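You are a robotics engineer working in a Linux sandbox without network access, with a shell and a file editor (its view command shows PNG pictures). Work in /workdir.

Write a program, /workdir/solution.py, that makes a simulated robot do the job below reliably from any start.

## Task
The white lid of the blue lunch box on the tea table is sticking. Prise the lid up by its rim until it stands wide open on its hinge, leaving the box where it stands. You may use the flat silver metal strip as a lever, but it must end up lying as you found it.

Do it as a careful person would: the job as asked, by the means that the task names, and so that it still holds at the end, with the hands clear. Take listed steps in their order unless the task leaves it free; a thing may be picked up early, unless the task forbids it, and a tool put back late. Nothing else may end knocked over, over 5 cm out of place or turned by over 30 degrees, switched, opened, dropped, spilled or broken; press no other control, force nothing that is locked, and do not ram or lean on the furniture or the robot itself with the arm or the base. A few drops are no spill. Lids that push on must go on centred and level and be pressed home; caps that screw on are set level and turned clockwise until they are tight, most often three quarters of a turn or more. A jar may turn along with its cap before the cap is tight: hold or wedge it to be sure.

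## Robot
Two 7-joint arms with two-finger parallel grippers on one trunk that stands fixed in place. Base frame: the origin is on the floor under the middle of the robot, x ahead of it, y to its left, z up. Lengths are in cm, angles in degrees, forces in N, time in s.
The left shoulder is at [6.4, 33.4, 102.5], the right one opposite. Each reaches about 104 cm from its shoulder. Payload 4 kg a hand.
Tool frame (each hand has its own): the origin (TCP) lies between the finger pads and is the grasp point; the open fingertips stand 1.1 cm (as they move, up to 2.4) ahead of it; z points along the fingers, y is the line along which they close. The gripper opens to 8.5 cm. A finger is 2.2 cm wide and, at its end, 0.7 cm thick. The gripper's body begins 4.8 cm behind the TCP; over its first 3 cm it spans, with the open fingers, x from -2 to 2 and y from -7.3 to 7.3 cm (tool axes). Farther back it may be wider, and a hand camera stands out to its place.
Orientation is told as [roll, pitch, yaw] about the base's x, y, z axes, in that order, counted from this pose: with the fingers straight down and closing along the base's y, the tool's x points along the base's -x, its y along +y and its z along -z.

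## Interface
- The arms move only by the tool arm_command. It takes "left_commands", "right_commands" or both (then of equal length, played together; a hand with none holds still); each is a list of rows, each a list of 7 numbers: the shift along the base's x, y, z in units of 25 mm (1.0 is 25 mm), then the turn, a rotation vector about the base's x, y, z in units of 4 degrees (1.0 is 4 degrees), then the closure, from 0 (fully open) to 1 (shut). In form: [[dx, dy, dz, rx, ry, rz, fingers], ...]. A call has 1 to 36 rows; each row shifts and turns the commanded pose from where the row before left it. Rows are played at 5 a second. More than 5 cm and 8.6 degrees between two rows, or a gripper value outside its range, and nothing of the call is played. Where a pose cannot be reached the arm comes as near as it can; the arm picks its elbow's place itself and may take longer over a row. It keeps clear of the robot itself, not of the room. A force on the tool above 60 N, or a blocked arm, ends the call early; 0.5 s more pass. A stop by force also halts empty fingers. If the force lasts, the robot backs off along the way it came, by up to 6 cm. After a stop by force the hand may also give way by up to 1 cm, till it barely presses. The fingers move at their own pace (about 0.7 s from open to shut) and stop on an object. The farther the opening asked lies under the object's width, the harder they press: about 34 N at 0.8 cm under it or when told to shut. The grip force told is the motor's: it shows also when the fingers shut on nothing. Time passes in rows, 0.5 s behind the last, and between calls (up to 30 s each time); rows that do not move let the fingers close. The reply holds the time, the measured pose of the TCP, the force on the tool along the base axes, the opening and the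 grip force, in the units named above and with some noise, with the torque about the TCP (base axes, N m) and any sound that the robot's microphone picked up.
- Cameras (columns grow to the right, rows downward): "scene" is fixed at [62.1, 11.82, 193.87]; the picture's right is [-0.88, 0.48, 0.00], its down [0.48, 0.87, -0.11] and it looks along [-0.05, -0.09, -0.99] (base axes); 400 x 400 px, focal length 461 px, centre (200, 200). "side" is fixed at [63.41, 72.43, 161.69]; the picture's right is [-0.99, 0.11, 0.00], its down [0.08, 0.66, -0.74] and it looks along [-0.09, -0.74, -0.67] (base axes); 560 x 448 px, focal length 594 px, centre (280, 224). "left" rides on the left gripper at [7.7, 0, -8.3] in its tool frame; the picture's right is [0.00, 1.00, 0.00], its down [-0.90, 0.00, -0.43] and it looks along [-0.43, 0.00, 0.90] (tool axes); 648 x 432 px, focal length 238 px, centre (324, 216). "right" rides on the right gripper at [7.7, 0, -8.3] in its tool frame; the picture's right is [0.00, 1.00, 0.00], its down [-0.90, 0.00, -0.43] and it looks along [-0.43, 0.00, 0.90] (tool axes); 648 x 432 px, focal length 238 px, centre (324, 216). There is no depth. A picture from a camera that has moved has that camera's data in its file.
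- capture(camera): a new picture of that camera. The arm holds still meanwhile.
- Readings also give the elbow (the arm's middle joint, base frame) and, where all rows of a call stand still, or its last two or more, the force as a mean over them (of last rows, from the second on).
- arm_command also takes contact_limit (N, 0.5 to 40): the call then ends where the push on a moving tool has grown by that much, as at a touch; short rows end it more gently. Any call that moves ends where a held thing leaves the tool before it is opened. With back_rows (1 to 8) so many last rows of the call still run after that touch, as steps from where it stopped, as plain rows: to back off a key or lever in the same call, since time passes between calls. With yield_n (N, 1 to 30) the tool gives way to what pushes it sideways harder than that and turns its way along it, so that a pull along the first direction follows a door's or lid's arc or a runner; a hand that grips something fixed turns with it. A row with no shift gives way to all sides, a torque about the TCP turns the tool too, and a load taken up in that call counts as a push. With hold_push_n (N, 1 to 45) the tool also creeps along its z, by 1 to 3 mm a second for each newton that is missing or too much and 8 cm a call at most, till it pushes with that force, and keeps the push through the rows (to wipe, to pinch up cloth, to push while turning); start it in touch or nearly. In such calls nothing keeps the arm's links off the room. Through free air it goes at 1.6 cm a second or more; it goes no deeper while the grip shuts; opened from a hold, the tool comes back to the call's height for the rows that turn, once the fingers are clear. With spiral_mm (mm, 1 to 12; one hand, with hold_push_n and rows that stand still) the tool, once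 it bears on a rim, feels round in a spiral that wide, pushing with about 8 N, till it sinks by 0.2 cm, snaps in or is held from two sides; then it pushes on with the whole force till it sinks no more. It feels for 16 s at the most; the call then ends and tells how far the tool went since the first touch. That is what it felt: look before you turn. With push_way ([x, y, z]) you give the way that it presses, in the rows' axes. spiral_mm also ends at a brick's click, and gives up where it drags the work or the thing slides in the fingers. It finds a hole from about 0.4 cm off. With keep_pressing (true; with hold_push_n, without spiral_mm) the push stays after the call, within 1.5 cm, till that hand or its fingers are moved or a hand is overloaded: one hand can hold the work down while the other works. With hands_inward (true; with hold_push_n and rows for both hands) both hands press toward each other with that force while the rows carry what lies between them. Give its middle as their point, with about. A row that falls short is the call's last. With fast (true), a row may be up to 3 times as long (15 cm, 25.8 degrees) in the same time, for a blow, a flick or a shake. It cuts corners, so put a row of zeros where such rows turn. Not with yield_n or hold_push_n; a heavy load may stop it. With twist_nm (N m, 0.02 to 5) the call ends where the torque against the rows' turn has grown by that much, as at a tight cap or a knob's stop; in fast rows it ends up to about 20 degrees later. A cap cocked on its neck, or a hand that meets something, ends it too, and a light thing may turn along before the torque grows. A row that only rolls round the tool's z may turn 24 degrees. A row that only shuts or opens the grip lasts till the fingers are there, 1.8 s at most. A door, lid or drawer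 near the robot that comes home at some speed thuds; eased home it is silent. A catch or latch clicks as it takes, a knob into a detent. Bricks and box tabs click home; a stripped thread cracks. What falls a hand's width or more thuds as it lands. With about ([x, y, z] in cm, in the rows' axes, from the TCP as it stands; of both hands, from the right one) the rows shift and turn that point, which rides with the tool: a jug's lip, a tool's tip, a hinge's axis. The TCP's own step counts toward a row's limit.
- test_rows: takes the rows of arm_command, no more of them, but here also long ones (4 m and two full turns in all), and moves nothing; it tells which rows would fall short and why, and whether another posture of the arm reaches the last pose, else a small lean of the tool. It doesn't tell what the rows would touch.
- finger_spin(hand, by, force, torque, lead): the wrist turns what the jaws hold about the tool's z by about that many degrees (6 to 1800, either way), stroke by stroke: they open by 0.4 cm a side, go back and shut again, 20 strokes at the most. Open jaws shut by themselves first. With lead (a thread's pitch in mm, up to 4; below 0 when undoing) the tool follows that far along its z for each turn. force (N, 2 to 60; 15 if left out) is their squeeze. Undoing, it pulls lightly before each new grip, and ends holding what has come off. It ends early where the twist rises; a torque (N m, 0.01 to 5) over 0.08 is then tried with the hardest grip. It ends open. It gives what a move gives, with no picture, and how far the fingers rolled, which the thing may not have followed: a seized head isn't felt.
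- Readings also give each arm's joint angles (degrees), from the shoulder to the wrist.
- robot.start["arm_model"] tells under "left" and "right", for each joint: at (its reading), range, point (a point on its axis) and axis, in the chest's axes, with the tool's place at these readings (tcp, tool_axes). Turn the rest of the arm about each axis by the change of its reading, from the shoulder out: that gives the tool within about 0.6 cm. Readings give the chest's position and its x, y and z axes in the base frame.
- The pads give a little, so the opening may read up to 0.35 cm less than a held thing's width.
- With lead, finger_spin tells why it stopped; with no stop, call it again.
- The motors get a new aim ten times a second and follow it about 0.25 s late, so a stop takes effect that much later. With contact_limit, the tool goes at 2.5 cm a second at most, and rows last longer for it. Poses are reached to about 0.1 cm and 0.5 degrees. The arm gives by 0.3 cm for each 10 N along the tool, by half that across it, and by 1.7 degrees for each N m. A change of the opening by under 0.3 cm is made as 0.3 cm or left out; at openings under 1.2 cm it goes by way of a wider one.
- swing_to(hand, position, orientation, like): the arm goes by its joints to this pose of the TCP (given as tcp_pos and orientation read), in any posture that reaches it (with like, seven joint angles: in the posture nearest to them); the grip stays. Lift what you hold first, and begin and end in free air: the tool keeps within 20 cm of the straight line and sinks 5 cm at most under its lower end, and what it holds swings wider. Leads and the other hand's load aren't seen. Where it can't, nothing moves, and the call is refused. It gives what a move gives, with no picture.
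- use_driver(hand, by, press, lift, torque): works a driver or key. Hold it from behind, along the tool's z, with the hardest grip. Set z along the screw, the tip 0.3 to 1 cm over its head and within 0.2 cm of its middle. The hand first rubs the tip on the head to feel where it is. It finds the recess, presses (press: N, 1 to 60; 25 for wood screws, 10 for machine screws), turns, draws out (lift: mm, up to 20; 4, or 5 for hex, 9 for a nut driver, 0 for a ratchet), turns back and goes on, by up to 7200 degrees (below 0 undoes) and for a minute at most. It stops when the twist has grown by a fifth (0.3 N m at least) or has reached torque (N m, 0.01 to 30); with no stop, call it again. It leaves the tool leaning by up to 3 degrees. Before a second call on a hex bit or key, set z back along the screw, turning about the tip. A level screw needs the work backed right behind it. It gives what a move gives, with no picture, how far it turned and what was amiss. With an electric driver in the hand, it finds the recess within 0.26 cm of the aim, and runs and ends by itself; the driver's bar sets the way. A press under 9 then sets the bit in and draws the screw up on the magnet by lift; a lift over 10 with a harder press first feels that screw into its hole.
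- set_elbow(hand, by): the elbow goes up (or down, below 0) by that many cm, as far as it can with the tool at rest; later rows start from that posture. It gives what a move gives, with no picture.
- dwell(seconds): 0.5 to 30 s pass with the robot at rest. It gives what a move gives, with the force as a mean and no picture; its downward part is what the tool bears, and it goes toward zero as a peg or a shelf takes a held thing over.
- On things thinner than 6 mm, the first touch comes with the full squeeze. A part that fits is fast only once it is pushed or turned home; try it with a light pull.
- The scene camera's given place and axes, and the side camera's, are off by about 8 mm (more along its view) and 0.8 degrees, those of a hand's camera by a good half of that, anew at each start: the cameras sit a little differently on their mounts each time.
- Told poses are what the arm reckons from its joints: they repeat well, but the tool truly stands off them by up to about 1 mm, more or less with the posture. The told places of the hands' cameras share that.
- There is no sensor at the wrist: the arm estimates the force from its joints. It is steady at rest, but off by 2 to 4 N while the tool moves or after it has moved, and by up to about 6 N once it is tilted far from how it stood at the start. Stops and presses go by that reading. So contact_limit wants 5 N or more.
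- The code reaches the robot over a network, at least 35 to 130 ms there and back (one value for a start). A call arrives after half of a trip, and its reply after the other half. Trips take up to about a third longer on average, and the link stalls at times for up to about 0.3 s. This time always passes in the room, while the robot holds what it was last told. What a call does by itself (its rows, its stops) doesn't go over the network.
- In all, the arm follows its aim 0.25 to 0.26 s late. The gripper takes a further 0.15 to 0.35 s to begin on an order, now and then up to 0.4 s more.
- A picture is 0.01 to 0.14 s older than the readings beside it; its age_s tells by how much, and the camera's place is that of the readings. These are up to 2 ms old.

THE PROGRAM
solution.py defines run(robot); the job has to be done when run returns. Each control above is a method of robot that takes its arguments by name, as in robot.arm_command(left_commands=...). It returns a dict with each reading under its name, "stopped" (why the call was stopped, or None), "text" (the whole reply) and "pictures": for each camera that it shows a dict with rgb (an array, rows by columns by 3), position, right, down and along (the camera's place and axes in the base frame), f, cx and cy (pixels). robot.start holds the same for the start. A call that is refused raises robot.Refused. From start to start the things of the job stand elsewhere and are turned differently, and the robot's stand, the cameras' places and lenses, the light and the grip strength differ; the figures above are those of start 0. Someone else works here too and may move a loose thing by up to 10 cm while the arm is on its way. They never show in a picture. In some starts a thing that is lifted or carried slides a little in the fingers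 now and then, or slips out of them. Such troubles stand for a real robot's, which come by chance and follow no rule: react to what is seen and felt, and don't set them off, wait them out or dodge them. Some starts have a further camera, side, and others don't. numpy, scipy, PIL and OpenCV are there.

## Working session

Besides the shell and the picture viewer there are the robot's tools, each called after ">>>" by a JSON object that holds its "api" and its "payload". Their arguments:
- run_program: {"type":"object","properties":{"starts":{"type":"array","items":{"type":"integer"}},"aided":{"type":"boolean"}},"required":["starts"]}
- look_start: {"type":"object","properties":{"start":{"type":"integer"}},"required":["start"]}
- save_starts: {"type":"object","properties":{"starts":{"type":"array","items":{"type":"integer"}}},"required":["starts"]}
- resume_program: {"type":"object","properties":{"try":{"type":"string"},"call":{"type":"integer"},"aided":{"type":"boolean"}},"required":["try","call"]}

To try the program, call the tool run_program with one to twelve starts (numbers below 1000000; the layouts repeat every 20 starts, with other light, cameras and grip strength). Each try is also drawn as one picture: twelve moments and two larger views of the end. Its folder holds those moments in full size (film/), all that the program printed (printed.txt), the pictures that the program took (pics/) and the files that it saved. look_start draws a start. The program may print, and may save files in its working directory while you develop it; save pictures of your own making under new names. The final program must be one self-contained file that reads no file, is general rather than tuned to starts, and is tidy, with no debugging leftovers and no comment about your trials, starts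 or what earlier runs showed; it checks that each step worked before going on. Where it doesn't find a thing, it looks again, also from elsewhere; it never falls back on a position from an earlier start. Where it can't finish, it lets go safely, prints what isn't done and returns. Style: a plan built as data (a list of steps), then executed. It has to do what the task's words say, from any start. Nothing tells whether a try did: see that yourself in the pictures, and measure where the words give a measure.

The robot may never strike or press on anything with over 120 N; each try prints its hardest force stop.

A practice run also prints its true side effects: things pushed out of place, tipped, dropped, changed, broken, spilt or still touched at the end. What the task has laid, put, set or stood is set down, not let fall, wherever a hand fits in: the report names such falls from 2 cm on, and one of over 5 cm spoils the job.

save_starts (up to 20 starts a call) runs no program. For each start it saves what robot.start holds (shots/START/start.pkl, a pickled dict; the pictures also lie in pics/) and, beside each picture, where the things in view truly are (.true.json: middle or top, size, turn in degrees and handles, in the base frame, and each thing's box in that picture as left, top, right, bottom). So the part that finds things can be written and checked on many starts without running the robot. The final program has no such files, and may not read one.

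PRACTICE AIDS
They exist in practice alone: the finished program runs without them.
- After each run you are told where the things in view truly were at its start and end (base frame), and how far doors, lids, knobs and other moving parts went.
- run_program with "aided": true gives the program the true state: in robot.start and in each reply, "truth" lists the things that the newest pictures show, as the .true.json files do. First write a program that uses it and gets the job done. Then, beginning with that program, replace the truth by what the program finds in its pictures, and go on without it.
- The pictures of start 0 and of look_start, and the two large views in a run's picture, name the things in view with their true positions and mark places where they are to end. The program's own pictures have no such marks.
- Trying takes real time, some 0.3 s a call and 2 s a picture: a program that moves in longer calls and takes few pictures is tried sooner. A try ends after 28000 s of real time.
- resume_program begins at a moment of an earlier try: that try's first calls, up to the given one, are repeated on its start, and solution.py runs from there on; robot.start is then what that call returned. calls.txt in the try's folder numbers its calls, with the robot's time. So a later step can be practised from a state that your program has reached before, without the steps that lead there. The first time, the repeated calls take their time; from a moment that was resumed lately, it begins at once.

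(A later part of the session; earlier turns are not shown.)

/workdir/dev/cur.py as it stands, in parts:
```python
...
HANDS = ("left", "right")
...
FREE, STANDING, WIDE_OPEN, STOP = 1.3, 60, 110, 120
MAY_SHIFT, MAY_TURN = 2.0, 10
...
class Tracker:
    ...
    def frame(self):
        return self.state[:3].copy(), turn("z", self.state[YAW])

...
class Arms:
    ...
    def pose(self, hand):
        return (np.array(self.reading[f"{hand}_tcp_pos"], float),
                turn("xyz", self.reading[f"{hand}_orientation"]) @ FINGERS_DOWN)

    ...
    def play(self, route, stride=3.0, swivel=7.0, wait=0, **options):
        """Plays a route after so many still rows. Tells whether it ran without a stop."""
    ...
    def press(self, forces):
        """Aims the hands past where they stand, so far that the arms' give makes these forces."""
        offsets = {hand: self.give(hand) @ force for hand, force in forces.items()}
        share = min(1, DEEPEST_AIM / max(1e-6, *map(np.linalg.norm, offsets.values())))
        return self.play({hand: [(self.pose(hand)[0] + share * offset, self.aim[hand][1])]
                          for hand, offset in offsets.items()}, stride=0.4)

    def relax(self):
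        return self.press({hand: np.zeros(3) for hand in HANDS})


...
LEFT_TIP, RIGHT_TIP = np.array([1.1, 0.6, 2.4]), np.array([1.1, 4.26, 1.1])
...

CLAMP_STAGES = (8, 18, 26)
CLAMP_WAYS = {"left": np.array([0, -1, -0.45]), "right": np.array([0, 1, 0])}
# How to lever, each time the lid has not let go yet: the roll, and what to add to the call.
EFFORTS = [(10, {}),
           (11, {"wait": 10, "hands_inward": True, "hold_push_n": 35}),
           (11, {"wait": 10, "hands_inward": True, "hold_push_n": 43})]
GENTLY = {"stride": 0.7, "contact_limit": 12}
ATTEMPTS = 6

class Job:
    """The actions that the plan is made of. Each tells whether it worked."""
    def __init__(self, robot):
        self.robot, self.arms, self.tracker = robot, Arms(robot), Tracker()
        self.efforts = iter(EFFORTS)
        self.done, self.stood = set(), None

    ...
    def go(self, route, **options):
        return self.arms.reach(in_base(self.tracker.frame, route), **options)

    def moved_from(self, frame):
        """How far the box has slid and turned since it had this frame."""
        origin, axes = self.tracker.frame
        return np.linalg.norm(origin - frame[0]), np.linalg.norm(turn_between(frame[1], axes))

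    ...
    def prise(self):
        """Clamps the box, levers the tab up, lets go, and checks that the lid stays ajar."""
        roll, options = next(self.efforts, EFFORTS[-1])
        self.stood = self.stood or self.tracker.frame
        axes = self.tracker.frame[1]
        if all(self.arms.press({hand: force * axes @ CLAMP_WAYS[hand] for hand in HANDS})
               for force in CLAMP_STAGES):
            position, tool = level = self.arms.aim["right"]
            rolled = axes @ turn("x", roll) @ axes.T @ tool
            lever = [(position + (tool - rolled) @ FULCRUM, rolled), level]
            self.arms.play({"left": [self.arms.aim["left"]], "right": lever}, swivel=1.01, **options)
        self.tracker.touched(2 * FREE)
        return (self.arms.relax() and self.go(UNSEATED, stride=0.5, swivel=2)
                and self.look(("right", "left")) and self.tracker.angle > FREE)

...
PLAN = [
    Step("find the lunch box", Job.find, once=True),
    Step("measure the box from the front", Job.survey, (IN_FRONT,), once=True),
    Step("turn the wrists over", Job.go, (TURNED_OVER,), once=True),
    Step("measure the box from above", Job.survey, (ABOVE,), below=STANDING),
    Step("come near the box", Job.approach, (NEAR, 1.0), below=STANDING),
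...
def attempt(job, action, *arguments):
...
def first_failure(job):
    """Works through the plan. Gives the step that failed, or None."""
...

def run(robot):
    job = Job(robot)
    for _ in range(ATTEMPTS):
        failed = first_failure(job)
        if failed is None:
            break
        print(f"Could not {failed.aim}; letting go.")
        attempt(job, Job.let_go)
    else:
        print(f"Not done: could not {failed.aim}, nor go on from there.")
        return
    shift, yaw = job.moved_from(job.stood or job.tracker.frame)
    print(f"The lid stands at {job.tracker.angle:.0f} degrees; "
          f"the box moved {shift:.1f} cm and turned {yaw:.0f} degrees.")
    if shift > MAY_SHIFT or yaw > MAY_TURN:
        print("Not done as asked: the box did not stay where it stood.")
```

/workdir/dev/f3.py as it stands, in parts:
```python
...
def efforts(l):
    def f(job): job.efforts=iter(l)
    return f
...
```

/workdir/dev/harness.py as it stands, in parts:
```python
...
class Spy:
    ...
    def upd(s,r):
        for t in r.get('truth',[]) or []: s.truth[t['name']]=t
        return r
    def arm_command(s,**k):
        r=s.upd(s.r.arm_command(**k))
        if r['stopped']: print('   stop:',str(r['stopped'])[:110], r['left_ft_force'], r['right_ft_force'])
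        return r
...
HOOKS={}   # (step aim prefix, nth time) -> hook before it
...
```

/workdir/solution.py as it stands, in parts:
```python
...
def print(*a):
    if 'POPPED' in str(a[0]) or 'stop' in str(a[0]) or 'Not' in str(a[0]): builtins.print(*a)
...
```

>>> {"api": "run_program", "payload": {"starts": [12,8,300,301,302,303,304,305,306,307,308,309], "aided": true}}

```text
start 12: the program ran to its end; ended at 60 s after 49 calls; force stops 0; side effects: none; picture: runs/035_start12/film.png
truly, at the start (base frame, cm): lunch box lid middle [73.8, 1.0, 93.2], turned to -0.0 degrees (shut 0.0, open 120.0); short track offcut middle [99.0, 32.4, 88.6], turned -55.0 degrees; microwave door middle [67.6, -41.4, 102.1], turned to 0.0 degrees (shut 0.0, open 100.0)
truly, at the end (base frame, cm): lunch box lid middle [73.9, 1.3, 93.5], turned to 2.6 degrees (shut 0.0, open 120.0); short track offcut middle [99.0, 32.4, 88.6], turned -55.0 degrees; lunch box middle [74.1, 1.3, 90.4], turned -92.0 degrees; kettle switch middle [66.1, 41.3, 91.8], turned to 0.0 degrees (shut 0.0, open 14.0); kettle middle [75.8, 43.7, 99.4], turned -90.0 degrees; kettle base middle [75.8, 46.8, 89.1], turned -90.0 degrees; kettle lid middle [75.9, 46.5, 109.5], turned to -0.0 degrees (shut 0.0, open 82.0); vacuum flask middle [100.7, -14.3, 100.6], turned 0.0 degrees; microwave door middle [67.6, -41.4, 102.1], turned to 0.0 degrees (shut 0.0, open 100.0); microwave cord middle [101.8, -23.7, 89.3]; flask cup middle [100.7, -14.3, 111.2], turned 0.0 degrees; kettle base cord middle [96.5, 46.8, 88.6]; mug middle [86.8, -35.0, 119.7], turned 0.0 degrees
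truly, parts that move: lunch box lid turns from 0 (shut) to 120 (open) degrees: -0 at the start, -0 to 2.6 on the way, 2.6 at the end; microwave door turns from 0 (shut) to 100 (open) degrees: 0 at the start, 0 to 0 on the way, 0 at the end; kettle switch turns from 0 (shut) to 14 (open) degrees: 0 at the start, 0 to 0 on the way, 0 at the end; kettle lid turns from 0 (shut) to 82 (open) degrees: -0 at the start, -0 to -0 on the way, -0 at the end; microwave turntable turns from 0 (shut) to 90 (open) degrees: 0 at the start, 0 to 0 on the way, 0 at the end
   POPPED at 13

start 8: the program ran to its end; ended at 130 s after 101 calls; force stops 0; side effects: none; picture: runs/035_start8/film.png
truly, at the start (base frame, cm): lunch box lid middle [68.8, 6.0, 93.2], turned to -0.0 degrees (shut 0.0, open 120.0); short track offcut middle [87.2, 9.5, 88.6], turned -86.0 degrees; microwave door middle [62.6, -36.4, 102.1], turned to 0.0 degrees (shut 0.0, open 100.0)
truly, at the end (base frame, cm): lunch box lid middle [69.2, 5.2, 93.5], turned to 2.6 degrees (shut 0.0, open 120.0); short track offcut middle [87.2, 9.5, 88.6], turned -86.0 degrees; lunch box middle [69.4, 5.2, 90.4], turned -93.0 degrees; kettle switch middle [61.1, 46.3, 91.8], turned to 0.0 degrees (shut 0.0, open 14.0); kettle middle [70.8, 48.7, 99.4], turned -90.0 degrees; vacuum flask middle [95.7, -9.3, 100.6], turned 0.0 degrees; microwave door middle [62.6, -36.4, 102.1], turned to 0.0 degrees (shut 0.0, open 100.0); kettle lid middle [70.9, 51.5, 109.5], turned to -0.0 degrees (shut 0.0, open 82.0); microwave cord middle [96.8, -18.7, 89.3]; flask cup middle [95.7, -9.3, 111.2], turned 0.0 degrees; microwave plug middle [102.0, -11.0, 94.5], turned -90.0 degrees; kettle base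 cord middle [91.5, 51.8, 88.6]; mug middle [81.8, -30.0, 119.7], turned 0.0 degrees
truly, parts that move: lunch box lid turns from 0 (shut) to 120 (open) degrees: -0 at the start, -0 to 2.6 on the way, 2.6 at the end; microwave door turns from 0 (shut) to 100 (open) degrees: 0 at the start, 0 to 0 on the way, 0 at the end; kettle lid turns from 0 (shut) to 82 (open) degrees: -0 at the start, -0 to -0 on the way, -0 at the end; kettle switch turns from 0 (shut) to 14 (open) degrees: 0 at the start, 0 to 0 on the way, 0 at the end; microwave turntable turns from 0 (shut) to 90 (open) degrees: 0 at the start, 0 to 0 on the way, 0 at the end
   POPPED at 21

start 300: the program ran to its end; ended at 33 s after 24 calls; force stops 0; side effects: none; picture: runs/035_start300/film.png
truly, at the start (base frame, cm): lunch box lid middle [68.8, 6.0, 93.2], turned to -0.0 degrees (shut 0.0, open 120.0); short track offcut middle [84.9, 15.3, 88.6], turned 84.0 degrees; microwave door middle [62.6, -36.4, 102.1], turned to 0.0 degrees (shut 0.0, open 100.0); kettle switch middle [61.1, 46.3, 91.8], turned to 0.0 degrees (shut 0.0, open 14.0); kettle lid middle [70.9, 51.5, 109.5], turned to -0.0 degrees (shut 0.0, open 82.0); lunch box middle [69.0, 6.0, 90.4], turned -90.0 degrees
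truly, at the end (base frame, cm): lunch box lid middle [68.8, 6.2, 93.5], turned to 2.6 degrees (shut 0.0, open 120.0); short track offcut middle [84.9, 15.3, 88.6], turned 84.0 degrees; lunch box middle [68.9, 6.2, 90.4], turned -90.0 degrees; kettle switch middle [61.1, 46.3, 91.8], turned to 0.0 degrees (shut 0.0, open 14.0); kettle middle [70.8, 48.7, 99.4], turned -90.0 degrees; kettle base middle [70.8, 51.8, 89.1], turned -90.0 degrees; vacuum flask middle [95.7, -9.3, 100.6], turned 0.0 degrees; kettle lid middle [70.9, 51.5, 109.5], turned to -0.0 degrees (shut 0.0, open 82.0); microwave door middle [62.6, -36.4, 102.1], turned to 0.0 degrees (shut 0.0, open 100.0); microwave cord middle [96.8, -18.7, 89.3]; flask cup middle [95.7, -9.3, 111.2], turned 0.0 degrees; microwave plug middle [102.0, -11.0, 94.5], turned -90.0 degrees; kettle base cord middle [91.5, 51.8, 88.6]; mug middle [81.8, -30.0, 119.7], turned 0.0 degrees
truly, parts that move: lunch box lid turns from 0 (shut) to 120 (open) degrees: -0 at the start, -0 to 2.6 on the way, 2.6 at the end; microwave door turns from 0 (shut) to 100 (open) degrees: 0 at the start, 0 to 0 on the way, 0 at the end; kettle switch turns from 0 (shut) to 14 (open) degrees: 0 at the start, 0 to 0 on the way, 0 at the end; kettle lid turns from 0 (shut) to 82 (open) degrees: -0 at the start, -0 to -0 on the way, -0 at the end; microwave turntable turns from 0 (shut) to 90 (open) degrees: 0 at the start, 0 to 0 on the way, 0 at the end
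   POPPED at 9

start 301: the program ran to its end; ended at 92 s after 74 calls; force stops 0; side effects: none; picture: runs/035_start301/film.png
truly, at the start (base frame, cm): lunch box lid middle [78.8, 1.0, 93.2], turned to -0.0 degrees (shut 0.0, open 120.0); short track offcut middle [68.8, 22.9, 88.6], turned 62.0 degrees
truly, at the end (base frame, cm): lunch box lid middle [78.5, 0.9, 93.5], turned to 2.6 degrees (shut 0.0, open 120.0); short track offcut middle [68.8, 22.9, 88.6], turned 62.0 degrees; lunch box middle [78.7, 0.9, 90.4], turned -93.0 degrees; kettle switch middle [71.1, 41.3, 91.8], turned to 0.0 degrees (shut 0.0, open 14.0); kettle middle [80.8, 43.7, 99.4], turned -90.0 degrees; kettle base middle [80.8, 46.8, 89.1], turned -90.0 degrees; kettle lid middle [80.9, 46.5, 109.5], turned to -0.0 degrees (shut 0.0, open 82.0); vacuum flask middle [105.7, -14.3, 100.6], turned 0.0 degrees; microwave door middle [72.6, -41.4, 102.1], turned to 0.0 degrees (shut 0.0, open 100.0); microwave cord middle [106.8, -23.7, 89.3]; flask cup middle [105.7, -14.3, 111.2], turned 0.0 degrees; kettle base cord middle [101.5, 46.8, 88.6]
truly, parts that move: lunch box lid turns from 0 (shut) to 120 (open) degrees: -0 at the start, -0 to 2.6 on the way, 2.6 at the end; microwave door turns from 0 (shut) to 100 (open) degrees: 0 at the start, 0 to 0 on the way, 0 at the end; kettle switch turns from 0 (shut) to 14 (open) degrees: 0 at the start, 0 to 0 on the way, 0 at the end; kettle lid turns from 0 (shut) to 82 (open) degrees: -0 at the start, -0 to -0 on the way, -0 at the end; microwave turntable turns from 0 (shut) to 90 (open) degrees: 0 at the start, 0 to 0 on the way, 0 at the end
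   POPPED at 17

start 302: the program ran to its end; ended at 61 s after 49 calls; force stops 0; side effects: none; picture: runs/035_start302/film.png
truly, at the start (base frame, cm): lunch box lid middle [73.8, 1.0, 93.2], turned to -0.0 degrees (shut 0.0, open 120.0); short track offcut middle [94.7, 32.0, 88.6], turned 104.0 degrees
truly, at the end (base frame, cm): lunch box lid middle [73.7, 0.5, 93.5], turned to 2.6 degrees (shut 0.0, open 120.0); short track offcut middle [94.7, 32.0, 88.6], turned 104.0 degrees; lunch box middle [73.8, 0.5, 90.4], turned -90.0 degrees; kettle switch middle [66.1, 41.3, 91.8], turned to 0.0 degrees (shut 0.0, open 14.0); kettle middle [75.8, 43.7, 99.4], turned -90.0 degrees; kettle base middle [75.8, 46.8, 89.1], turned -90.0 degrees; vacuum flask middle [100.7, -14.3, 100.6], turned 0.0 degrees; kettle lid middle [75.9, 46.5, 109.5], turned to -0.0 degrees (shut 0.0, open 82.0); microwave door middle [67.6, -41.4, 102.1], turned to 0.0 degrees (shut 0.0, open 100.0); microwave cord middle [101.8, -23.7, 89.3]; flask cup middle [100.7, -14.3, 111.2], turned 0.0 degrees; microwave plug middle [107.0, -16.0, 94.5], turned -90.0 degrees; kettle base cord middle [96.5, 46.8, 88.6]; mug middle [86.8, -35.0, 119.7], turned 0.0 degrees
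truly, parts that move: lunch box lid turns from 0 (shut) to 120 (open) degrees: -0 at the start, -0 to 2.6 on the way, 2.6 at the end; kettle switch turns from 0 (shut) to 14 (open) degrees: 0 at the start, 0 to 0 on the way, 0 at the end; kettle lid turns from 0 (shut) to 82 (open) degrees: -0 at the start, -0 to -0 on the way, -0 at the end; microwave door turns from 0 (shut) to 100 (open) degrees: 0 at the start, 0 to 0 on the way, 0 at the end; microwave turntable turns from 0 (shut) to 90 (open) degrees: 0 at the start, 0 to 0 on the way, 0 at the end
   POPPED at 13

start 303: the program ran to its end; ended at 61 s after 49 calls; force stops 0; side effects: none; picture: runs/035_start303/film.png
truly, at the start (base frame, cm): lunch box lid middle [73.8, -4.0, 93.2], turned to -0.0 degrees (shut 0.0, open 120.0); short track offcut middle [75.1, 14.8, 88.6], turned -162.0 degrees
truly, at the end (base frame, cm): lunch box lid middle [73.4, -4.3, 93.5], turned to 2.6 degrees (shut 0.0, open 120.0); short track offcut middle [75.1, 14.8, 88.6], turned -162.0 degrees; lunch box middle [73.5, -4.3, 90.4], turned -91.0 degrees; kettle switch middle [66.1, 36.3, 91.8], turned to 0.0 degrees (shut 0.0, open 14.0); kettle middle [75.8, 38.7, 99.4], turned -90.0 degrees; kettle base middle [75.8, 41.8, 89.1], turned -90.0 degrees; kettle lid middle [75.9, 41.5, 109.5], turned to -0.0 degrees (shut 0.0, open 82.0); vacuum flask middle [100.7, -19.3, 100.6], turned 0.0 degrees; microwave door middle [67.6, -46.4, 102.1], turned to 0.0 degrees (shut 0.0, open 100.0); microwave cord middle [101.8, -28.7, 89.3]; flask cup middle [100.7, -19.3, 111.2], turned 0.0 degrees; microwave plug middle [107.0, -21.0, 94.5], turned -90.0 degrees; kettle base cord middle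 [96.5, 41.8, 88.6]; mug middle [86.8, -40.0, 119.7], turned 0.0 degrees
truly, parts that move: lunch box lid turns from 0 (shut) to 120 (open) degrees: -0 at the start, -0 to 2.6 on the way, 2.6 at the end; kettle switch turns from 0 (shut) to 14 (open) degrees: 0 at the start, 0 to 0 on the way, 0 at the end; kettle lid turns from 0 (shut) to 82 (open) degrees: -0 at the start, -0 to -0 on the way, -0 at the end; microwave door turns from 0 (shut) to 100 (open) degrees: 0 at the start, 0 to 0 on the way, 0 at the end; microwave turntable turns from 0 (shut) to 90 (open) degrees: 0 at the start, 0 to 0 on the way, 0 at the end
   POPPED at 13

start 304: the program ran to its end; ended at 60 s after 49 calls; force stops 0; side effects: none; picture: runs/035_start304/film.png
truly, at the start (base frame, cm): lunch box lid middle [73.8, 1.0, 93.2], turned to -0.0 degrees (shut 0.0, open 120.0); short track offcut middle [88.4, 26.5, 88.6], turned 4.0 degrees
truly, at the end (base frame, cm): lunch box lid middle [73.4, 1.1, 93.5], turned to 2.6 degrees (shut 0.0, open 120.0); short track offcut middle [88.4, 26.5, 88.6], turned 4.0 degrees; lunch box middle [73.6, 1.1, 90.4], turned -89.0 degrees; kettle switch middle [66.1, 41.3, 91.8], turned to 0.0 degrees (shut 0.0, open 14.0); kettle middle [75.8, 43.7, 99.4], turned -90.0 degrees; kettle base middle [75.8, 46.8, 89.1], turned -90.0 degrees; vacuum flask middle [100.7, -14.3, 100.6], turned 0.0 degrees; kettle lid middle [75.9, 46.5, 109.5], turned to -0.0 degrees (shut 0.0, open 82.0); microwave door middle [67.6, -41.4, 102.1], turned to 0.0 degrees (shut 0.0, open 100.0); microwave cord middle [101.8, -23.7, 89.3]; flask cup middle [100.7, -14.3, 111.2], turned 0.0 degrees; microwave plug middle [107.0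, -16.0, 94.5], turned -90.0 degrees; kettle base cord middle [96.5, 46.8, 88.6]; mug middle [86.8, -35.0, 119.7], turned 0.0 degrees
truly, parts that move: lunch box lid turns from 0 (shut) to 120 (open) degrees: -0 at the start, -0 to 2.6 on the way, 2.6 at the end; kettle switch turns from 0 (shut) to 14 (open) degrees: 0 at the start, 0 to 0 on the way, 0 at the end; microwave door turns from 0 (shut) to 100 (open) degrees: 0 at the start, 0 to 0 on the way, 0 at the end; kettle lid turns from 0 (shut) to 82 (open) degrees: -0 at the start, -0 to -0 on the way, -0 at the end; microwave turntable turns from 0 (shut) to 90 (open) degrees: 0 at the start, 0 to 0 on the way, 0 at the end
   POPPED at 13

start 305: the program ran to its end; ended at 31 s after 24 calls; force stops 0; side effects: none; picture: runs/035_start305/film.png
truly, at the start (base frame, cm): lunch box lid middle [78.8, -4.0, 93.2], turned to -0.0 degrees (shut 0.0, open 120.0); short track offcut middle [103.2, 21.8, 88.6], turned 94.0 degrees
truly, at the end (base frame, cm): lunch box lid middle [78.8, -4.2, 93.5], turned to 2.6 degrees (shut 0.0, open 120.0); short track offcut middle [103.2, 21.8, 88.6], turned 94.0 degrees; lunch box middle [78.9, -4.2, 90.4], turned -91.0 degrees; kettle switch middle [71.1, 36.3, 91.8], turned to 0.0 degrees (shut 0.0, open 14.0); kettle middle [80.8, 38.7, 99.4], turned -90.0 degrees; kettle base middle [80.8, 41.8, 89.1], turned -90.0 degrees; vacuum flask middle [105.7, -19.3, 100.6], turned 0.0 degrees; kettle lid middle [80.9, 41.5, 109.5], turned to -0.0 degrees (shut 0.0, open 82.0); microwave door middle [72.6, -46.4, 102.1], turned to 0.0 degrees (shut 0.0, open 100.0); microwave cord middle [106.8, -28.7, 89.3]; flask cup middle [105.7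, -19.3, 111.2], turned 0.0 degrees; kettle base cord middle [101.5, 41.8, 88.6]; mug middle [91.8, -40.0, 119.7], turned 0.0 degrees
truly, parts that move: lunch box lid turns from 0 (shut) to 120 (open) degrees: -0 at the start, -0 to 2.6 on the way, 2.6 at the end; kettle switch turns from 0 (shut) to 14 (open) degrees: 0 at the start, 0 to 0 on the way, 0 at the end; microwave door turns from 0 (shut) to 100 (open) degrees: 0 at the start, 0 to 0 on the way, 0 at the end; kettle lid turns from 0 (shut) to 82 (open) degrees: -0 at the start, -0 to -0 on the way, -0 at the end; microwave turntable turns from 0 (shut) to 90 (open) degrees: 0 at the start, 0 to 0 on the way, 0 at the end
   POPPED at 9

start 306: the program ran to its end; ended at 61 s after 49 calls; force stops 0; side effects: none; picture: runs/035_start306/film.png
truly, at the start (base frame, cm): lunch box lid middle [73.8, 1.0, 93.2], turned to -0.0 degrees (shut 0.0, open 120.0); short track offcut middle [62.4, 24.7, 88.6], turned 145.0 degrees
truly, at the end (base frame, cm): lunch box lid middle [73.7, 0.7, 93.5], turned to 2.6 degrees (shut 0.0, open 120.0); short track offcut middle [62.4, 24.7, 88.6], turned 145.0 degrees; lunch box middle [73.9, 0.7, 90.4], turned -90.0 degrees; kettle switch middle [66.1, 41.3, 91.8], turned to 0.0 degrees (shut 0.0, open 14.0); kettle middle [75.8, 43.7, 99.4], turned -90.0 degrees; kettle base middle [75.8, 46.8, 89.1], turned -90.0 degrees; vacuum flask middle [100.7, -14.3, 100.6], turned 0.0 degrees; kettle lid middle [75.9, 46.5, 109.5], turned to -0.0 degrees (shut 0.0, open 82.0); microwave door middle [67.6, -41.4, 102.1], turned to 0.0 degrees (shut 0.0, open 100.0); microwave cord middle [101.8, -23.7, 89.3]; kettle base cord middle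 [96.5, 46.8, 88.6]; mug middle [86.8, -35.0, 119.7], turned 0.0 degrees
truly, parts that move: lunch box lid turns from 0 (shut) to 120 (open) degrees: -0 at the start, -0 to 2.6 on the way, 2.6 at the end; kettle switch turns from 0 (shut) to 14 (open) degrees: 0 at the start, 0 to 0 on the way, 0 at the end; kettle lid turns from 0 (shut) to 82 (open) degrees: -0 at the start, -0 to -0 on the way, -0 at the end; microwave door turns from 0 (shut) to 100 (open) degrees: 0 at the start, 0 to 0 on the way, 0 at the end; microwave turntable turns from 0 (shut) to 90 (open) degrees: 0 at the start, 0 to 0 on the way, 0 at the end
   POPPED at 13

start 307: the program ran to its end; ended at 34 s after 24 calls; force stops 0; side effects: none; picture: runs/035_start307/film.png
truly, at the start (base frame, cm): lunch box lid middle [68.8, -4.0, 93.2], turned to -0.0 degrees (shut 0.0, open 120.0); short track offcut middle [51.2, -3.6, 88.6], turned 113.0 degrees; kettle switch middle [61.1, 36.3, 91.8], turned to 0.0 degrees (shut 0.0, open 14.0)
truly, at the end (base frame, cm): lunch box lid middle [69.3, -4.1, 93.5], turned to 2.6 degrees (shut 0.0, open 120.0); short track offcut middle [51.2, -3.6, 88.6], turned 113.0 degrees; lunch box middle [69.4, -4.1, 90.4], turned -90.0 degrees; kettle switch middle [61.1, 36.3, 91.8], turned to 0.0 degrees (shut 0.0, open 14.0); kettle middle [70.8, 38.7, 99.4], turned -90.0 degrees; kettle base middle [70.8, 41.8, 89.1], turned -90.0 degrees; vacuum flask middle [95.7, -19.3, 100.6], turned 0.0 degrees; kettle lid middle [70.9, 41.5, 109.5], turned to -0.0 degrees (shut 0.0, open 82.0); microwave door middle [62.6, -46.4, 102.1], turned to 0.0 degrees (shut 0.0, open 100.0); microwave cord middle [96.8, -28.7, 89.3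]; kettle base cord middle [91.5, 41.8, 88.6]
truly, parts that move: lunch box lid turns from 0 (shut) to 120 (open) degrees: -0 at the start, -0 to 2.6 on the way, 2.6 at the end; kettle switch turns from 0 (shut) to 14 (open) degrees: 0 at the start, 0 to 0 on the way, 0 at the end; microwave door turns from 0 (shut) to 100 (open) degrees: 0 at the start, 0 to 0 on the way, 0 at the end; kettle lid turns from 0 (shut) to 82 (open) degrees: -0 at the start, -0 to -0 on the way, -0 at the end; microwave turntable turns from 0 (shut) to 90 (open) degrees: 0 at the start, 0 to 0 on the way, 0 at the end
   POPPED at 9

start 308: the program ran to its end; ended at 63 s after 49 calls; force stops 0; side effects: none; picture: runs/035_start308/film.png
truly, at the start (base frame, cm): lunch box lid middle [68.8, 6.0, 93.2], turned to -0.0 degrees (shut 0.0, open 120.0); short track offcut middle [87.2, 9.5, 88.6], turned -86.0 degrees; microwave door middle [62.6, -36.4, 102.1], turned to 0.0 degrees (shut 0.0, open 100.0)
truly, at the end (base frame, cm): lunch box lid middle [68.5, 5.8, 93.5], turned to 2.6 degrees (shut 0.0, open 120.0); short track offcut middle [87.2, 9.5, 88.6], turned -86.0 degrees; lunch box middle [68.6, 5.8, 90.4], turned -88.0 degrees; kettle switch middle [61.1, 46.3, 91.8], turned to 0.0 degrees (shut 0.0, open 14.0); kettle middle [70.8, 48.7, 99.4], turned -90.0 degrees; kettle base middle [70.8, 51.8, 89.1], turned -90.0 degrees; vacuum flask middle [95.7, -9.3, 100.6], turned 0.0 degrees; kettle lid middle [70.9, 51.5, 109.5], turned to -0.0 degrees (shut 0.0, open 82.0); microwave door middle [62.6, -36.4, 102.1], turned to 0.0 degrees (shut 0.0, open 100.0); microwave cord middle [96.8, -18.7, 89.3]; flask cup middle [95.7, -9.3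, 111.2], turned 0.0 degrees; microwave plug middle [102.0, -11.0, 94.5], turned -90.0 degrees; kettle base cord middle [91.5, 51.8, 88.6]; mug middle [81.8, -30.0, 119.7], turned 0.0 degrees
truly, parts that move: lunch box lid turns from 0 (shut) to 120 (open) degrees: -0 at the start, -0 to 2.6 on the way, 2.6 at the end; microwave door turns from 0 (shut) to 100 (open) degrees: 0 at the start, 0 to 0 on the way, 0 at the end; kettle switch turns from 0 (shut) to 14 (open) degrees: 0 at the start, 0 to 0 on the way, 0 at the end; kettle lid turns from 0 (shut) to 82 (open) degrees: -0 at the start, -0 to -0 on the way, -0 at the end; microwave turntable turns from 0 (shut) to 90 (open) degrees: 0 at the start, 0 to 0 on the way, 0 at the end
   POPPED at 13

start 309: the program ran to its end; ended at 66 s after 49 calls; force stops 0; side effects: none; picture: runs/035_start309/film.png
truly, at the start (base frame, cm): lunch box lid middle [73.8, 1.0, 93.2], turned to -0.0 degrees (shut 0.0, open 120.0); short track offcut middle [75.8, 27.9, 88.6], turned -1.0 degrees; microwave door middle [67.6, -41.4, 102.1], turned to 0.0 degrees (shut 0.0, open 100.0)
truly, at the end (base frame, cm): lunch box lid middle [73.9, 0.8, 93.5], turned to 2.6 degrees (shut 0.0, open 120.0); short track offcut middle [75.8, 27.9, 88.6], turned -1.0 degrees; lunch box middle [74.1, 0.8, 90.4], turned -89.0 degrees; kettle switch middle [66.1, 41.3, 91.8], turned to 0.0 degrees (shut 0.0, open 14.0); kettle middle [75.8, 43.7, 99.4], turned -90.0 degrees; kettle base middle [75.8, 46.8, 89.1], turned -90.0 degrees; vacuum flask middle [100.7, -14.3, 100.6], turned 0.0 degrees; kettle lid middle [75.9, 46.5, 109.5], turned to -0.0 degrees (shut 0.0, open 82.0); microwave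 door middle [67.6, -41.4, 102.1], turned to 0.0 degrees (shut 0.0, open 100.0); microwave cord middle [101.8, -23.7, 89.3]; flask cup middle [100.7, -14.3, 111.2], turned 0.0 degrees; kettle base cord middle [96.5, 46.8, 88.6]; mug middle [86.8, -35.0, 119.7], turned 0.0 degrees
truly, parts that move: lunch box lid turns from 0 (shut) to 120 (open) degrees: -0 at the start, -0 to 2.6 on the way, 2.6 at the end; microwave door turns from 0 (shut) to 100 (open) degrees: 0 at the start, 0 to 0 on the way, 0 at the end; kettle switch turns from 0 (shut) to 14 (open) degrees: 0 at the start, 0 to 0 on the way, 0 at the end; kettle lid turns from 0 (shut) to 82 (open) degrees: -0 at the start, -0 to -0 on the way, -0 at the end; microwave turntable turns from 0 (shut) to 90 (open) degrees: 0 at the start, 0 to 0 on the way, 0 at the end
   POPPED at 13
```

```bash
cd /workdir; python3 - <<'EOF'
s=open('dev/cur.py').read()
def rep(a,b):
    global s
    assert s.count(a)==1,a
    s=s.replace(a,b)
a=s.index("CLAMP_STAGES = "); b=s.index("GENTLY = ")
s=s[:a]+'''CLAMP_WAYS = {"left": np.array([0, -1, -0.45]), "right": np.array([0, 1, 0])}
# One effort for each try at the catch: the forces by which the clamp is built up, the roll, and
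# what to add to the call that rolls. The robot's own inward press clamps harder, but less evenly.
EFFORTS = [((8, 18, 26), 10, {}),
           ((8,), 12, {"wait": 12, "hands_inward": True, "hold_push_n": 37}),
           ((8,), 13, {"wait": 12, "hands_inward": True, "hold_push_n": 44})]
'''+s[b:]
rep("self.efforts = iter(EFFORTS)","self.efforts = list(EFFORTS)")
rep("roll, options = next(self.efforts, EFFORTS[-1])","forces, roll, options = self.efforts.pop(0)")
rep('''for hand in HANDS})
               for force in CLAMP_STAGES):''','''for hand in HANDS}) for force in forces):''')
a=s.index("def run(robot):")
s=s[:a]+'''def report(job):
    shift, yaw = job.moved_from(job.stood or job.tracker.frame)
    print(f"The lid stands at about {job.tracker.angle:.0f} degrees; "
          f"the box moved {shift:.1f} cm and turned {yaw:.0f} degrees.")
    if shift > MAY_SHIFT or yaw > MAY_TURN:
        print("Not done as asked: the box did not stay where it stood.")


def run(robot):
    job = Job(robot)
    for _ in range(ATTEMPTS):
        failed = first_failure(job)
        if failed is None:
            report(job)
            return
        print(f"Could not {failed.aim}; letting go.")
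        attempt(job, Job.let_go)
        if not job.efforts and job.tracker.angle < FREE:
            break
    print(f"Not done: could not {failed.aim}, nor go on from there.")
'''
open('dev/cur.py','w').write(s)
EOF
cat > dev/f5.py <<'EOF'
def setup(spy,layout):
    k=1 if spy.start['t']==0 and layout in (7,8,1,0) else 2
    def f(job): job.efforts=job.efforts[k:]; print('   >> effort',k)
    HOOKS['prise',1]=f
_ac=Spy.arm_command
def ac(s,**k):
    r=_ac(s,**k)
    if 'hands_inward' in k: print('   rows',len(k['left_commands']),r.get('left_mean force'),r.get('right_mean force'))
    return r
Spy.arm_command=ac
EOF
cat dev/cur.py dev/harness.py dev/f5.py > solution.py; python3 -m py_compile solution.py
```

```text
(no output)
```

>>> {"api": "run_program", "payload": {"starts": [247,8,301,300,245,303,12,15], "aided": true}}

```text
start 247: the program ran to its end; ended at 65 s after 53 calls; force stops 0; side effects: none; picture: runs/036_start247/film.png
truly, at the start (base frame, cm): lunch box lid middle [68.8, -4.0, 93.2], turned to -0.0 degrees (shut 0.0, open 120.0); short track offcut middle [51.2, -3.6, 88.6], turned 113.0 degrees; microwave door middle [62.6, -46.4, 102.1], turned to 0.0 degrees (shut 0.0, open 100.0); mug middle [81.8, -40.0, 119.7], turned 0.0 degrees
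truly, at the end (base frame, cm): lunch box lid middle [70.0, -5.7, 93.2], turned to -0.0 degrees (shut 0.0, open 120.0); short track offcut middle [51.2, -3.6, 88.6], turned 113.0 degrees; lunch box middle [70.2, -5.8, 90.4], turned -97.0 degrees; kettle middle [70.8, 38.7, 99.4], turned -90.0 degrees; kettle lid middle [70.9, 41.5, 109.5], turned to -0.0 degrees (shut 0.0, open 82.0); microwave door middle [62.6, -46.4, 102.1], turned to 0.0 degrees (shut 0.0, open 100.0); kettle base middle [70.8, 41.8, 89.1], turned -90.0 degrees; vacuum flask middle [95.7, -19.3, 100.6], turned 0.0 degrees; flask cup middle [95.7, -19.3, 111.2], turned 0.0 degrees; mug middle [81.8, -40.0, 119.7], turned 0.0 degrees; kettle base cord middle [91.5, 41.8, 88.6]
truly, parts that move: lunch box lid turns from 0 (shut) to 120 (open) degrees: -0 at the start, -0 to -0 on the way, -0 at the end; microwave door turns from 0 (shut) to 100 (open) degrees: 0 at the start, 0 to 0 on the way, 0 at the end; kettle lid turns from 0 (shut) to 82 (open) degrees: -0 at the start, -0 to -0 on the way, -0 at the end; kettle switch turns from 0 (shut) to 14 (open) degrees: 0 at the start, 0 to 0 on the way, 0 at the end; microwave turntable turns from 0 (shut) to 90 (open) degrees: 0 at the start, 0 to 0 on the way, 0 at the end
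   >> effort 1
   stop: stopped in row 19 (right hand): the arm was blocked (hand on something outside); the commanded pose is now the [0.3, 1.5, 1.3] [-0.8, -4.0, -0.5]
   rows 36 None None
   prise the lid free     False err [ 0.2 -0.  -0.1] yaw -3.3/-3.4 lid 0.1/-0.0 doubt 0.09 t=31.4
Could not prise the lid free; letting go.
   let_go                 None  err [ 0.1 -0.  -0.1] yaw -3.3/-3.4 lid 0.1/-0.0 doubt 0.07 t=36.7
   stop: stopped in row 15 (right hand): the arm was blocked (hand on something outside); the commanded pose is now the [0.3, 2.5, -0.7] [-2.1, -5.0, -1.2]
   rows 36 None None
   prise the lid free     False err [ 0.2 -0.1 -0.1] yaw -6.6/-6.9 lid 0.1/-0.0 doubt 0.08 t=59.4
Could not prise the lid free; letting go.
   let_go                 None  err [ 0.1 -0.1 -0.1] yaw -6.6/-6.9 lid 0.1/-0.0 doubt 0.06 t=64.8
Not done: could not prise the lid free, nor go on from there.

start 8: the program ran to its end; ended at 53 s after 33 calls; force stops 0; side effects: none; picture: runs/036_start8/film.png
truly, at the start (base frame, cm): lunch box lid middle [68.8, 6.0, 93.2], turned to -0.0 degrees (shut 0.0, open 120.0); short track offcut middle [87.2, 9.5, 88.6], turned -86.0 degrees; microwave door middle [62.6, -36.4, 102.1], turned to 0.0 degrees (shut 0.0, open 100.0)
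truly, at the end (base frame, cm): lunch box lid middle [80.4, 6.3, 98.4], turned to 120.0 degrees (shut 0.0, open 120.0); short track offcut middle [87.2, 9.5, 88.6], turned -86.0 degrees; kettle switch middle [61.1, 46.3, 91.8], turned to 0.0 degrees (shut 0.0, open 14.0); kettle lid middle [70.9, 51.5, 109.5], turned to -0.0 degrees (shut 0.0, open 82.0); kettle middle [70.8, 48.7, 99.4], turned -90.0 degrees; lunch box middle [70.5, 6.6, 90.4], turned -92.0 degrees; kettle base middle [70.8, 51.8, 89.1], turned -90.0 degrees; microwave door middle [62.6, -36.4, 102.1], turned to 0.0 degrees (shut 0.0, open 100.0)
truly, parts that move: lunch box lid turns from 0 (shut) to 120 (open) degrees: -0 at the start, -0 to 120 on the way, 120 at the end; microwave door turns from 0 (shut) to 100 (open) degrees: 0 at the start, 0 to 0 on the way, 0 at the end; kettle lid turns from 0 (shut) to 82 (open) degrees: -0 at the start, -0 to -0 on the way, -0 at the end; kettle switch turns from 0 (shut) to 14 (open) degrees: 0 at the start, 0 to 0 on the way, 0 at the end; microwave turntable turns from 0 (shut) to 90 (open) degrees: 0 at the start, 0 to 0 on the way, 0 at the end; store window handle turns from 0 (shut) to 90 (open) degrees: 0 at the start, 0 to 0 on the way, 0 at the end
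   >> effort 1
   stop: stopped in row 36 (left hand): the arm was blocked (hand on something outside); the commanded pose is now the  [0.3, 0.9, 1.4] [-0.2, 2.1, -0.9]
   rows 36 None None
The lid stands at about 120 degrees; the box moved 1.4 cm and turned 1 degrees.

start 301: the program ran to its end; ended at 50 s after 33 calls; force stops 0; side effects: none; picture: runs/036_start301/film.png
truly, at the start (base frame, cm): lunch box lid middle [78.8, 1.0, 93.2], turned to -0.0 degrees (shut 0.0, open 120.0); short track offcut middle [68.8, 22.9, 88.6], turned 62.0 degrees
truly, at the end (base frame, cm): lunch box lid middle [89.7, 1.4, 98.4], turned to 120.0 degrees (shut 0.0, open 120.0); short track offcut middle [68.8, 22.9, 88.6], turned 62.0 degrees; kettle switch middle [71.1, 41.3, 91.8], turned to 0.0 degrees (shut 0.0, open 14.0); kettle lid middle [80.9, 46.5, 109.5], turned to -0.0 degrees (shut 0.0, open 82.0); kettle middle [80.8, 43.7, 99.4], turned -90.0 degrees; lunch box middle [79.7, 1.2, 90.4], turned -89.0 degrees; kettle base middle [80.8, 46.8, 89.1], turned -90.0 degrees; microwave door middle [72.6, -41.4, 102.1], turned to 0.0 degrees (shut 0.0, open 100.0)
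truly, parts that move: lunch box lid turns from 0 (shut) to 120 (open) degrees: -0 at the start, -0 to 120 on the way, 120 at the end; microwave door turns from 0 (shut) to 100 (open) degrees: 0 at the start, 0 to 0 on the way, 0 at the end; kettle switch turns from 0 (shut) to 14 (open) degrees: 0 at the start, 0 to 0 on the way, 0 at the end; kettle lid turns from 0 (shut) to 82 (open) degrees: -0 at the start, -0 to -0 on the way, -0 at the end; microwave turntable turns from 0 (shut) to 90 (open) degrees: 0 at the start, 0 to 0 on the way, 0 at the end
   >> effort 1
   stop: stopped in row 36 (left hand): the arm was blocked (hand on something outside); the commanded pose is now the  [-1.4, 2.9, 2.0] [-0.3, -3.7, 0.7]
   rows 36 None None
The lid stands at about 124 degrees; the box moved 0.6 cm and turned 1 degrees.

start 300: the program ran to its end; ended at 70 s after 48 calls; force stops 0; side effects: none; picture: runs/036_start300/film.png
truly, at the start (base frame, cm): lunch box lid middle [68.8, 6.0, 93.2], turned to -0.0 degrees (shut 0.0, open 120.0); short track offcut middle [84.9, 15.3, 88.6], turned 84.0 degrees; microwave door middle [62.6, -36.4, 102.1], turned to 0.0 degrees (shut 0.0, open 100.0); kettle switch middle [61.1, 46.3, 91.8], turned to 0.0 degrees (shut 0.0, open 14.0); kettle lid middle [70.9, 51.5, 109.5], turned to -0.0 degrees (shut 0.0, open 82.0); lunch box middle [69.0, 6.0, 90.4], turned -90.0 degrees
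truly, at the end (base frame, cm): lunch box lid middle [78.6, 6.5, 98.4], turned to 120.0 degrees (shut 0.0, open 120.0); short track offcut middle [84.9, 15.3, 88.6], turned 84.0 degrees; kettle switch middle [61.1, 46.3, 91.8], turned to 0.0 degrees (shut 0.0, open 14.0); kettle lid middle [70.9, 51.5, 109.5], turned to -0.0 degrees (shut 0.0, open 82.0); kettle middle [70.8, 48.7, 99.4], turned -90.0 degrees; lunch box middle [68.6, 6.7, 90.4], turned -91.0 degrees; kettle base middle [70.8, 51.8, 89.1], turned -90.0 degrees; microwave door middle [62.6, -36.4, 102.1], turned to 0.0 degrees (shut 0.0, open 100.0)
truly, parts that move: lunch box lid turns from 0 (shut) to 120 (open) degrees: -0 at the start, -0 to 120 on the way, 120 at the end; microwave door turns from 0 (shut) to 100 (open) degrees: 0 at the start, 0 to 0 on the way, 0 at the end; kettle switch turns from 0 (shut) to 14 (open) degrees: 0 at the start, 0 to 0 on the way, 0 at the end; kettle lid turns from 0 (shut) to 82 (open) degrees: -0 at the start, -0 to -0 on the way, -0 at the end; microwave turntable turns from 0 (shut) to 90 (open) degrees: 0 at the start, 0 to 0 on the way, 0 at the end
   >> effort 1
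   rows 36 None None
   rows 2 [2.69, 33.75, 4.36] [-5.0, -38.52, 1.66]
   prise the lid free     False err [ 0.8 -0.8 -0.1] yaw 0.0/-1.1 lid 2.6/2.6 doubt 0.50 t=38.3
Could not prise the lid free; letting go.
   let_go                 None  err [ 0.2  0.  -0.1] yaw -1.3/-1.1 lid 2.7/2.6 doubt 0.07 t=43.0
The lid stands at about 119 degrees; the box moved 0.8 cm and turned 1 degrees.

start 245: the program ran to its end; ended at 51 s after 33 calls; force stops 0; side effects: none; picture: runs/036_start245/film.png
truly, at the start (base frame, cm): lunch box lid middle [78.8, -4.0, 93.2], turned to -0.0 degrees (shut 0.0, open 120.0); short track offcut middle [103.2, 21.8, 88.6], turned 94.0 degrees
truly, at the end (base frame, cm): lunch box lid middle [90.1, -3.3, 98.4], turned to 120.0 degrees (shut 0.0, open 120.0); short track offcut middle [103.2, 21.8, 88.6], turned 94.0 degrees; kettle switch middle [71.1, 36.3, 91.8], turned to 0.0 degrees (shut 0.0, open 14.0); kettle lid middle [80.9, 41.5, 109.5], turned to -0.0 degrees (shut 0.0, open 82.0); kettle middle [80.8, 38.7, 99.4], turned -90.0 degrees; lunch box middle [80.2, -3.4, 90.4], turned -90.0 degrees; kettle base middle [80.8, 41.8, 89.1], turned -90.0 degrees; microwave door middle [72.6, -46.4, 102.1], turned to 0.0 degrees (shut 0.0, open 100.0)
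truly, parts that move: lunch box lid turns from 0 (shut) to 120 (open) degrees: -0 at the start, -0 to 120 on the way, 120 at the end; microwave door turns from 0 (shut) to 100 (open) degrees: 0 at the start, 0 to 0 on the way, 0 at the end; kettle switch turns from 0 (shut) to 14 (open) degrees: 0 at the start, 0 to 0 on the way, 0 at the end; kettle lid turns from 0 (shut) to 82 (open) degrees: -0 at the start, -0 to -0 on the way, -0 at the end; microwave turntable turns from 0 (shut) to 90 (open) degrees: 0 at the start, 0 to 0 on the way, 0 at the end; store window handle turns from 0 (shut) to 90 (open) degrees: 0 at the start, 0 to 0 on the way, 0 at the end
   >> effort 2
   stop: stopped in row 36 (left hand): the arm was blocked (hand on something outside); the commanded pose is now the  [1.5, 2.1, 0.5] [-0.3, -1.9, -1.4]
   rows 36 None None
The lid stands at about 119 degrees; the box moved 1.5 cm and turned 1 degrees.

start 303: the program ran to its end; ended at 51 s after 33 calls; force stops 0; side effects: none; picture: runs/036_start303/film.png
truly, at the start (base frame, cm): lunch box lid middle [73.8, -4.0, 93.2], turned to -0.0 degrees (shut 0.0, open 120.0); short track offcut middle [75.1, 14.8, 88.6], turned -162.0 degrees
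truly, at the end (base frame, cm): lunch box lid middle [84.9, -3.9, 98.4], turned to 120.0 degrees (shut 0.0, open 120.0); short track offcut middle [75.1, 14.8, 88.6], turned -162.0 degrees; kettle switch middle [66.1, 36.3, 91.8], turned to 0.0 degrees (shut 0.0, open 14.0); kettle lid middle [75.9, 41.5, 109.5], turned to -0.0 degrees (shut 0.0, open 82.0); kettle middle [75.8, 38.7, 99.4], turned -90.0 degrees; lunch box middle [74.9, -3.9, 90.4], turned -90.0 degrees; kettle base middle [75.8, 41.8, 89.1], turned -90.0 degrees; microwave door middle [67.6, -46.4, 102.1], turned to 0.0 degrees (shut 0.0, open 100.0)
truly, parts that move: lunch box lid turns from 0 (shut) to 120 (open) degrees: -0 at the start, -0 to 120 on the way, 120 at the end; kettle switch turns from 0 (shut) to 14 (open) degrees: 0 at the start, 0 to 0 on the way, 0 at the end; kettle lid turns from 0 (shut) to 82 (open) degrees: -0 at the start, -0 to -0 on the way, -0 at the end; microwave door turns from 0 (shut) to 100 (open) degrees: 0 at the start, 0 to 0 on the way, 0 at the end; microwave turntable turns from 0 (shut) to 90 (open) degrees: 0 at the start, 0 to 0 on the way, 0 at the end; store window handle turns from 0 (shut) to 90 (open) degrees: 0 at the start, 0 to 0 on the way, 0 at the end
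   >> effort 2
   stop: stopped in row 36 (left hand): the arm was blocked (hand on something outside); the commanded pose is now the  [-1.5, 1.4, -2.0] [1.3, 0.1, -3.9]
   rows 36 None None
The lid stands at about 125 degrees; the box moved 0.8 cm and turned 0 degrees.

start 12: the program ran to its end; ended at 35 s after 29 calls; force stops 0; side effects: none; picture: runs/036_start12/film.png
truly, at the start (base frame, cm): lunch box lid middle [73.8, 1.0, 93.2], turned to -0.0 degrees (shut 0.0, open 120.0); short track offcut middle [99.0, 32.4, 88.6], turned -55.0 degrees; microwave door middle [67.6, -41.4, 102.1], turned to 0.0 degrees (shut 0.0, open 100.0)
truly, at the end (base frame, cm): lunch box lid middle [74.3, 0.5, 93.2], turned to -0.0 degrees (shut 0.0, open 120.0); short track offcut middle [99.0, 32.4, 88.6], turned -55.0 degrees; lunch box middle [74.5, 0.5, 90.4], turned -93.0 degrees; kettle switch middle [66.1, 41.3, 91.8], turned to 0.0 degrees (shut 0.0, open 14.0); kettle middle [75.8, 43.7, 99.4], turned -90.0 degrees; kettle lid middle [75.9, 46.5, 109.5], turned to -0.0 degrees (shut 0.0, open 82.0); kettle base middle [75.8, 46.8, 89.1], turned -90.0 degrees; microwave door middle [67.6, -41.4, 102.1], turned to 0.0 degrees (shut 0.0, open 100.0); flask cup middle [100.7, -14.3, 111.2], turned 0.0 degrees; vacuum flask middle [100.7, -14.3, 100.6], turned 0.0 degrees; mug middle [86.8, -35.0, 119.7], turned 0.0 degrees; kettle base cord middle [96.5, 46.8, 88.6]
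truly, parts that move: lunch box lid turns from 0 (shut) to 120 (open) degrees: -0 at the start, -0 to -0 on the way, -0 at the end; microwave door turns from 0 (shut) to 100 (open) degrees: 0 at the start, 0 to 0 on the way, 0 at the end; kettle switch turns from 0 (shut) to 14 (open) degrees: 0 at the start, 0 to 0 on the way, 0 at the end; kettle lid turns from 0 (shut) to 82 (open) degrees: -0 at the start, -0 to -0 on the way, -0 at the end; microwave turntable turns from 0 (shut) to 90 (open) degrees: 0 at the start, 0 to 0 on the way, 0 at the end
   >> effort 2
   stop: stopped in row 21 (right hand): the arm was blocked (hand on something outside); the commanded pose is now the [2.3, 0.8, -2.6] [0.7, -1.1, -1.7]
   rows 36 None None
   prise the lid free     False err [0.1 0.  0. ] yaw -2.5/-2.3 lid -0.1/-0.0 doubt 0.08 t=29.7
Could not prise the lid free; letting go.
   let_go                 None  err [ 0.1 -0.2  0. ] yaw -2.8/-2.9 lid -0.0/-0.0 doubt 0.06 t=34.8
Not done: could not prise the lid free, nor go on from there.

start 15: the program ran to its end; ended at 54 s after 33 calls; force stops 0; side effects: none; picture: runs/036_start15/film.png
truly, at the start (base frame, cm): lunch box lid middle [68.8, 1.0, 93.2], turned to -0.0 degrees (shut 0.0, open 120.0); short track offcut middle [92.4, 31.5, 88.6], turned 8.0 degrees; microwave door middle [62.6, -41.4, 102.1], turned to 0.0 degrees (shut 0.0, open 100.0); kettle switch middle [61.1, 41.3, 91.8], turned to 0.0 degrees (shut 0.0, open 14.0)
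truly, at the end (base frame, cm): lunch box lid middle [80.1, 1.3, 98.4], turned to 120.0 degrees (shut 0.0, open 120.0); short track offcut middle [92.4, 31.5, 88.6], turned 8.0 degrees; kettle switch middle [61.1, 41.3, 91.8], turned to 0.0 degrees (shut 0.0, open 14.0); kettle lid middle [70.9, 46.5, 109.5], turned to -0.0 degrees (shut 0.0, open 82.0); kettle middle [70.8, 43.7, 99.4], turned -90.0 degrees; lunch box middle [70.2, 1.2, 90.4], turned -89.0 degrees; kettle base middle [70.8, 46.8, 89.1], turned -90.0 degrees; microwave door middle [62.6, -41.4, 102.1], turned to 0.0 degrees (shut 0.0, open 100.0)
truly, parts that move: lunch box lid turns from 0 (shut) to 120 (open) degrees: -0 at the start, -0 to 120 on the way, 120 at the end; microwave door turns from 0 (shut) to 100 (open) degrees: 0 at the start, 0 to 0 on the way, 0 at the end; kettle switch turns from 0 (shut) to 14 (open) degrees: 0 at the start, 0 to 0 on the way, 0 at the end; kettle lid turns from 0 (shut) to 82 (open) degrees: -0 at the start, -0 to -0 on the way, -0 at the end; microwave turntable turns from 0 (shut) to 90 (open) degrees: 0 at the start, 0 to 0 on the way, 0 at the end; store window handle turns from 0 (shut) to 90 (open) degrees: 0 at the start, 0 to 0 on the way, 0 at the end
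   >> effort 2
   stop: stopped in row 36 (left hand): the arm was blocked (hand on something outside); the commanded pose is now the  [0.6, 1.9, -1.6] [-1.4, -2.5, -0.6]
   rows 36 None None
The lid stands at about 119 degrees; the box moved 1.4 cm and turned 1 degrees.
```

```bash
cd /workdir; cat > dev/f6.py <<'EOF'
class Done(Exception): pass
_prise=Job.prise
def torques(arms,hand,F,tip):
    model=arms.robot.start['arm_model'][hand]
    axes,points,tcp=(np.array(model[k],float) for k in ('axis','point','tcp'))
    for i,c in enumerate(np.subtract(arms.reading[f'{hand}_joint angles'],model['at'])):
        sw=Rotation.from_rotvec(axes[i]*c,degrees=True)
        axes[i:],points[i:]=sw.apply(axes[i:]),sw.apply(points[i:]-points[i])+points[i]
        tcp=sw.apply(tcp-points[i])+points[i]
    p=tcp+arms.pose(hand)[1]@tip
    return np.round(np.cross(axes,p-points)@F/100,1)
def show(a,tag):
    r=a.reading
    if 'right_mean force' not in r: print('  ',tag,'no mean',r['stopped']); return
    F=np.array(r['right_mean force']); G=np.array(r['left_mean force'])
    print('  ',tag,'R',np.round(F),r['right_joint angles'][4:],'tau',torques(a,'right',F,RIGHT_TIP),'L',np.round(G),'tau',torques(a,'left',G,LEFT_TIP)[3:],r['right_tcp_pos'],str(r['stopped'])[:45])
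def prise(job):
    a=job.arms; axes=job.tracker.frame[1]
    for f in (8,18,26):
        a.press({h:f*axes@CLAMP_WAYS[h] for h in HANDS})
        if f>8: show(a,f)
    a.relax(); a.press({h:8*axes@CLAMP_WAYS[h] for h in HANDS})
    for n in (33,38):
        a.play({h:[a.aim[h]] for h in HANDS},wait=22,hands_inward=True,hold_push_n=n); show(a,f'in{n}')
        a.relax(); a.press({h:8*axes@CLAMP_WAYS[h] for h in HANDS})
    a.relax()
    raise Done
PLAN[:]=[s._replace(action=prise) if s.action is _prise else s for s in PLAN]
_run2=run
def setup(spy,layout): pass
Spy.arm_command=lambda s,**k: s.upd(s.r.arm_command(**k))
def run(robot):
    try: _run2(robot)
    except Done: pass
EOF
cat dev/cur.py dev/harness.py dev/f6.py > solution.py; python3 -m py_compile solution.py
```

```text
(no output)
```

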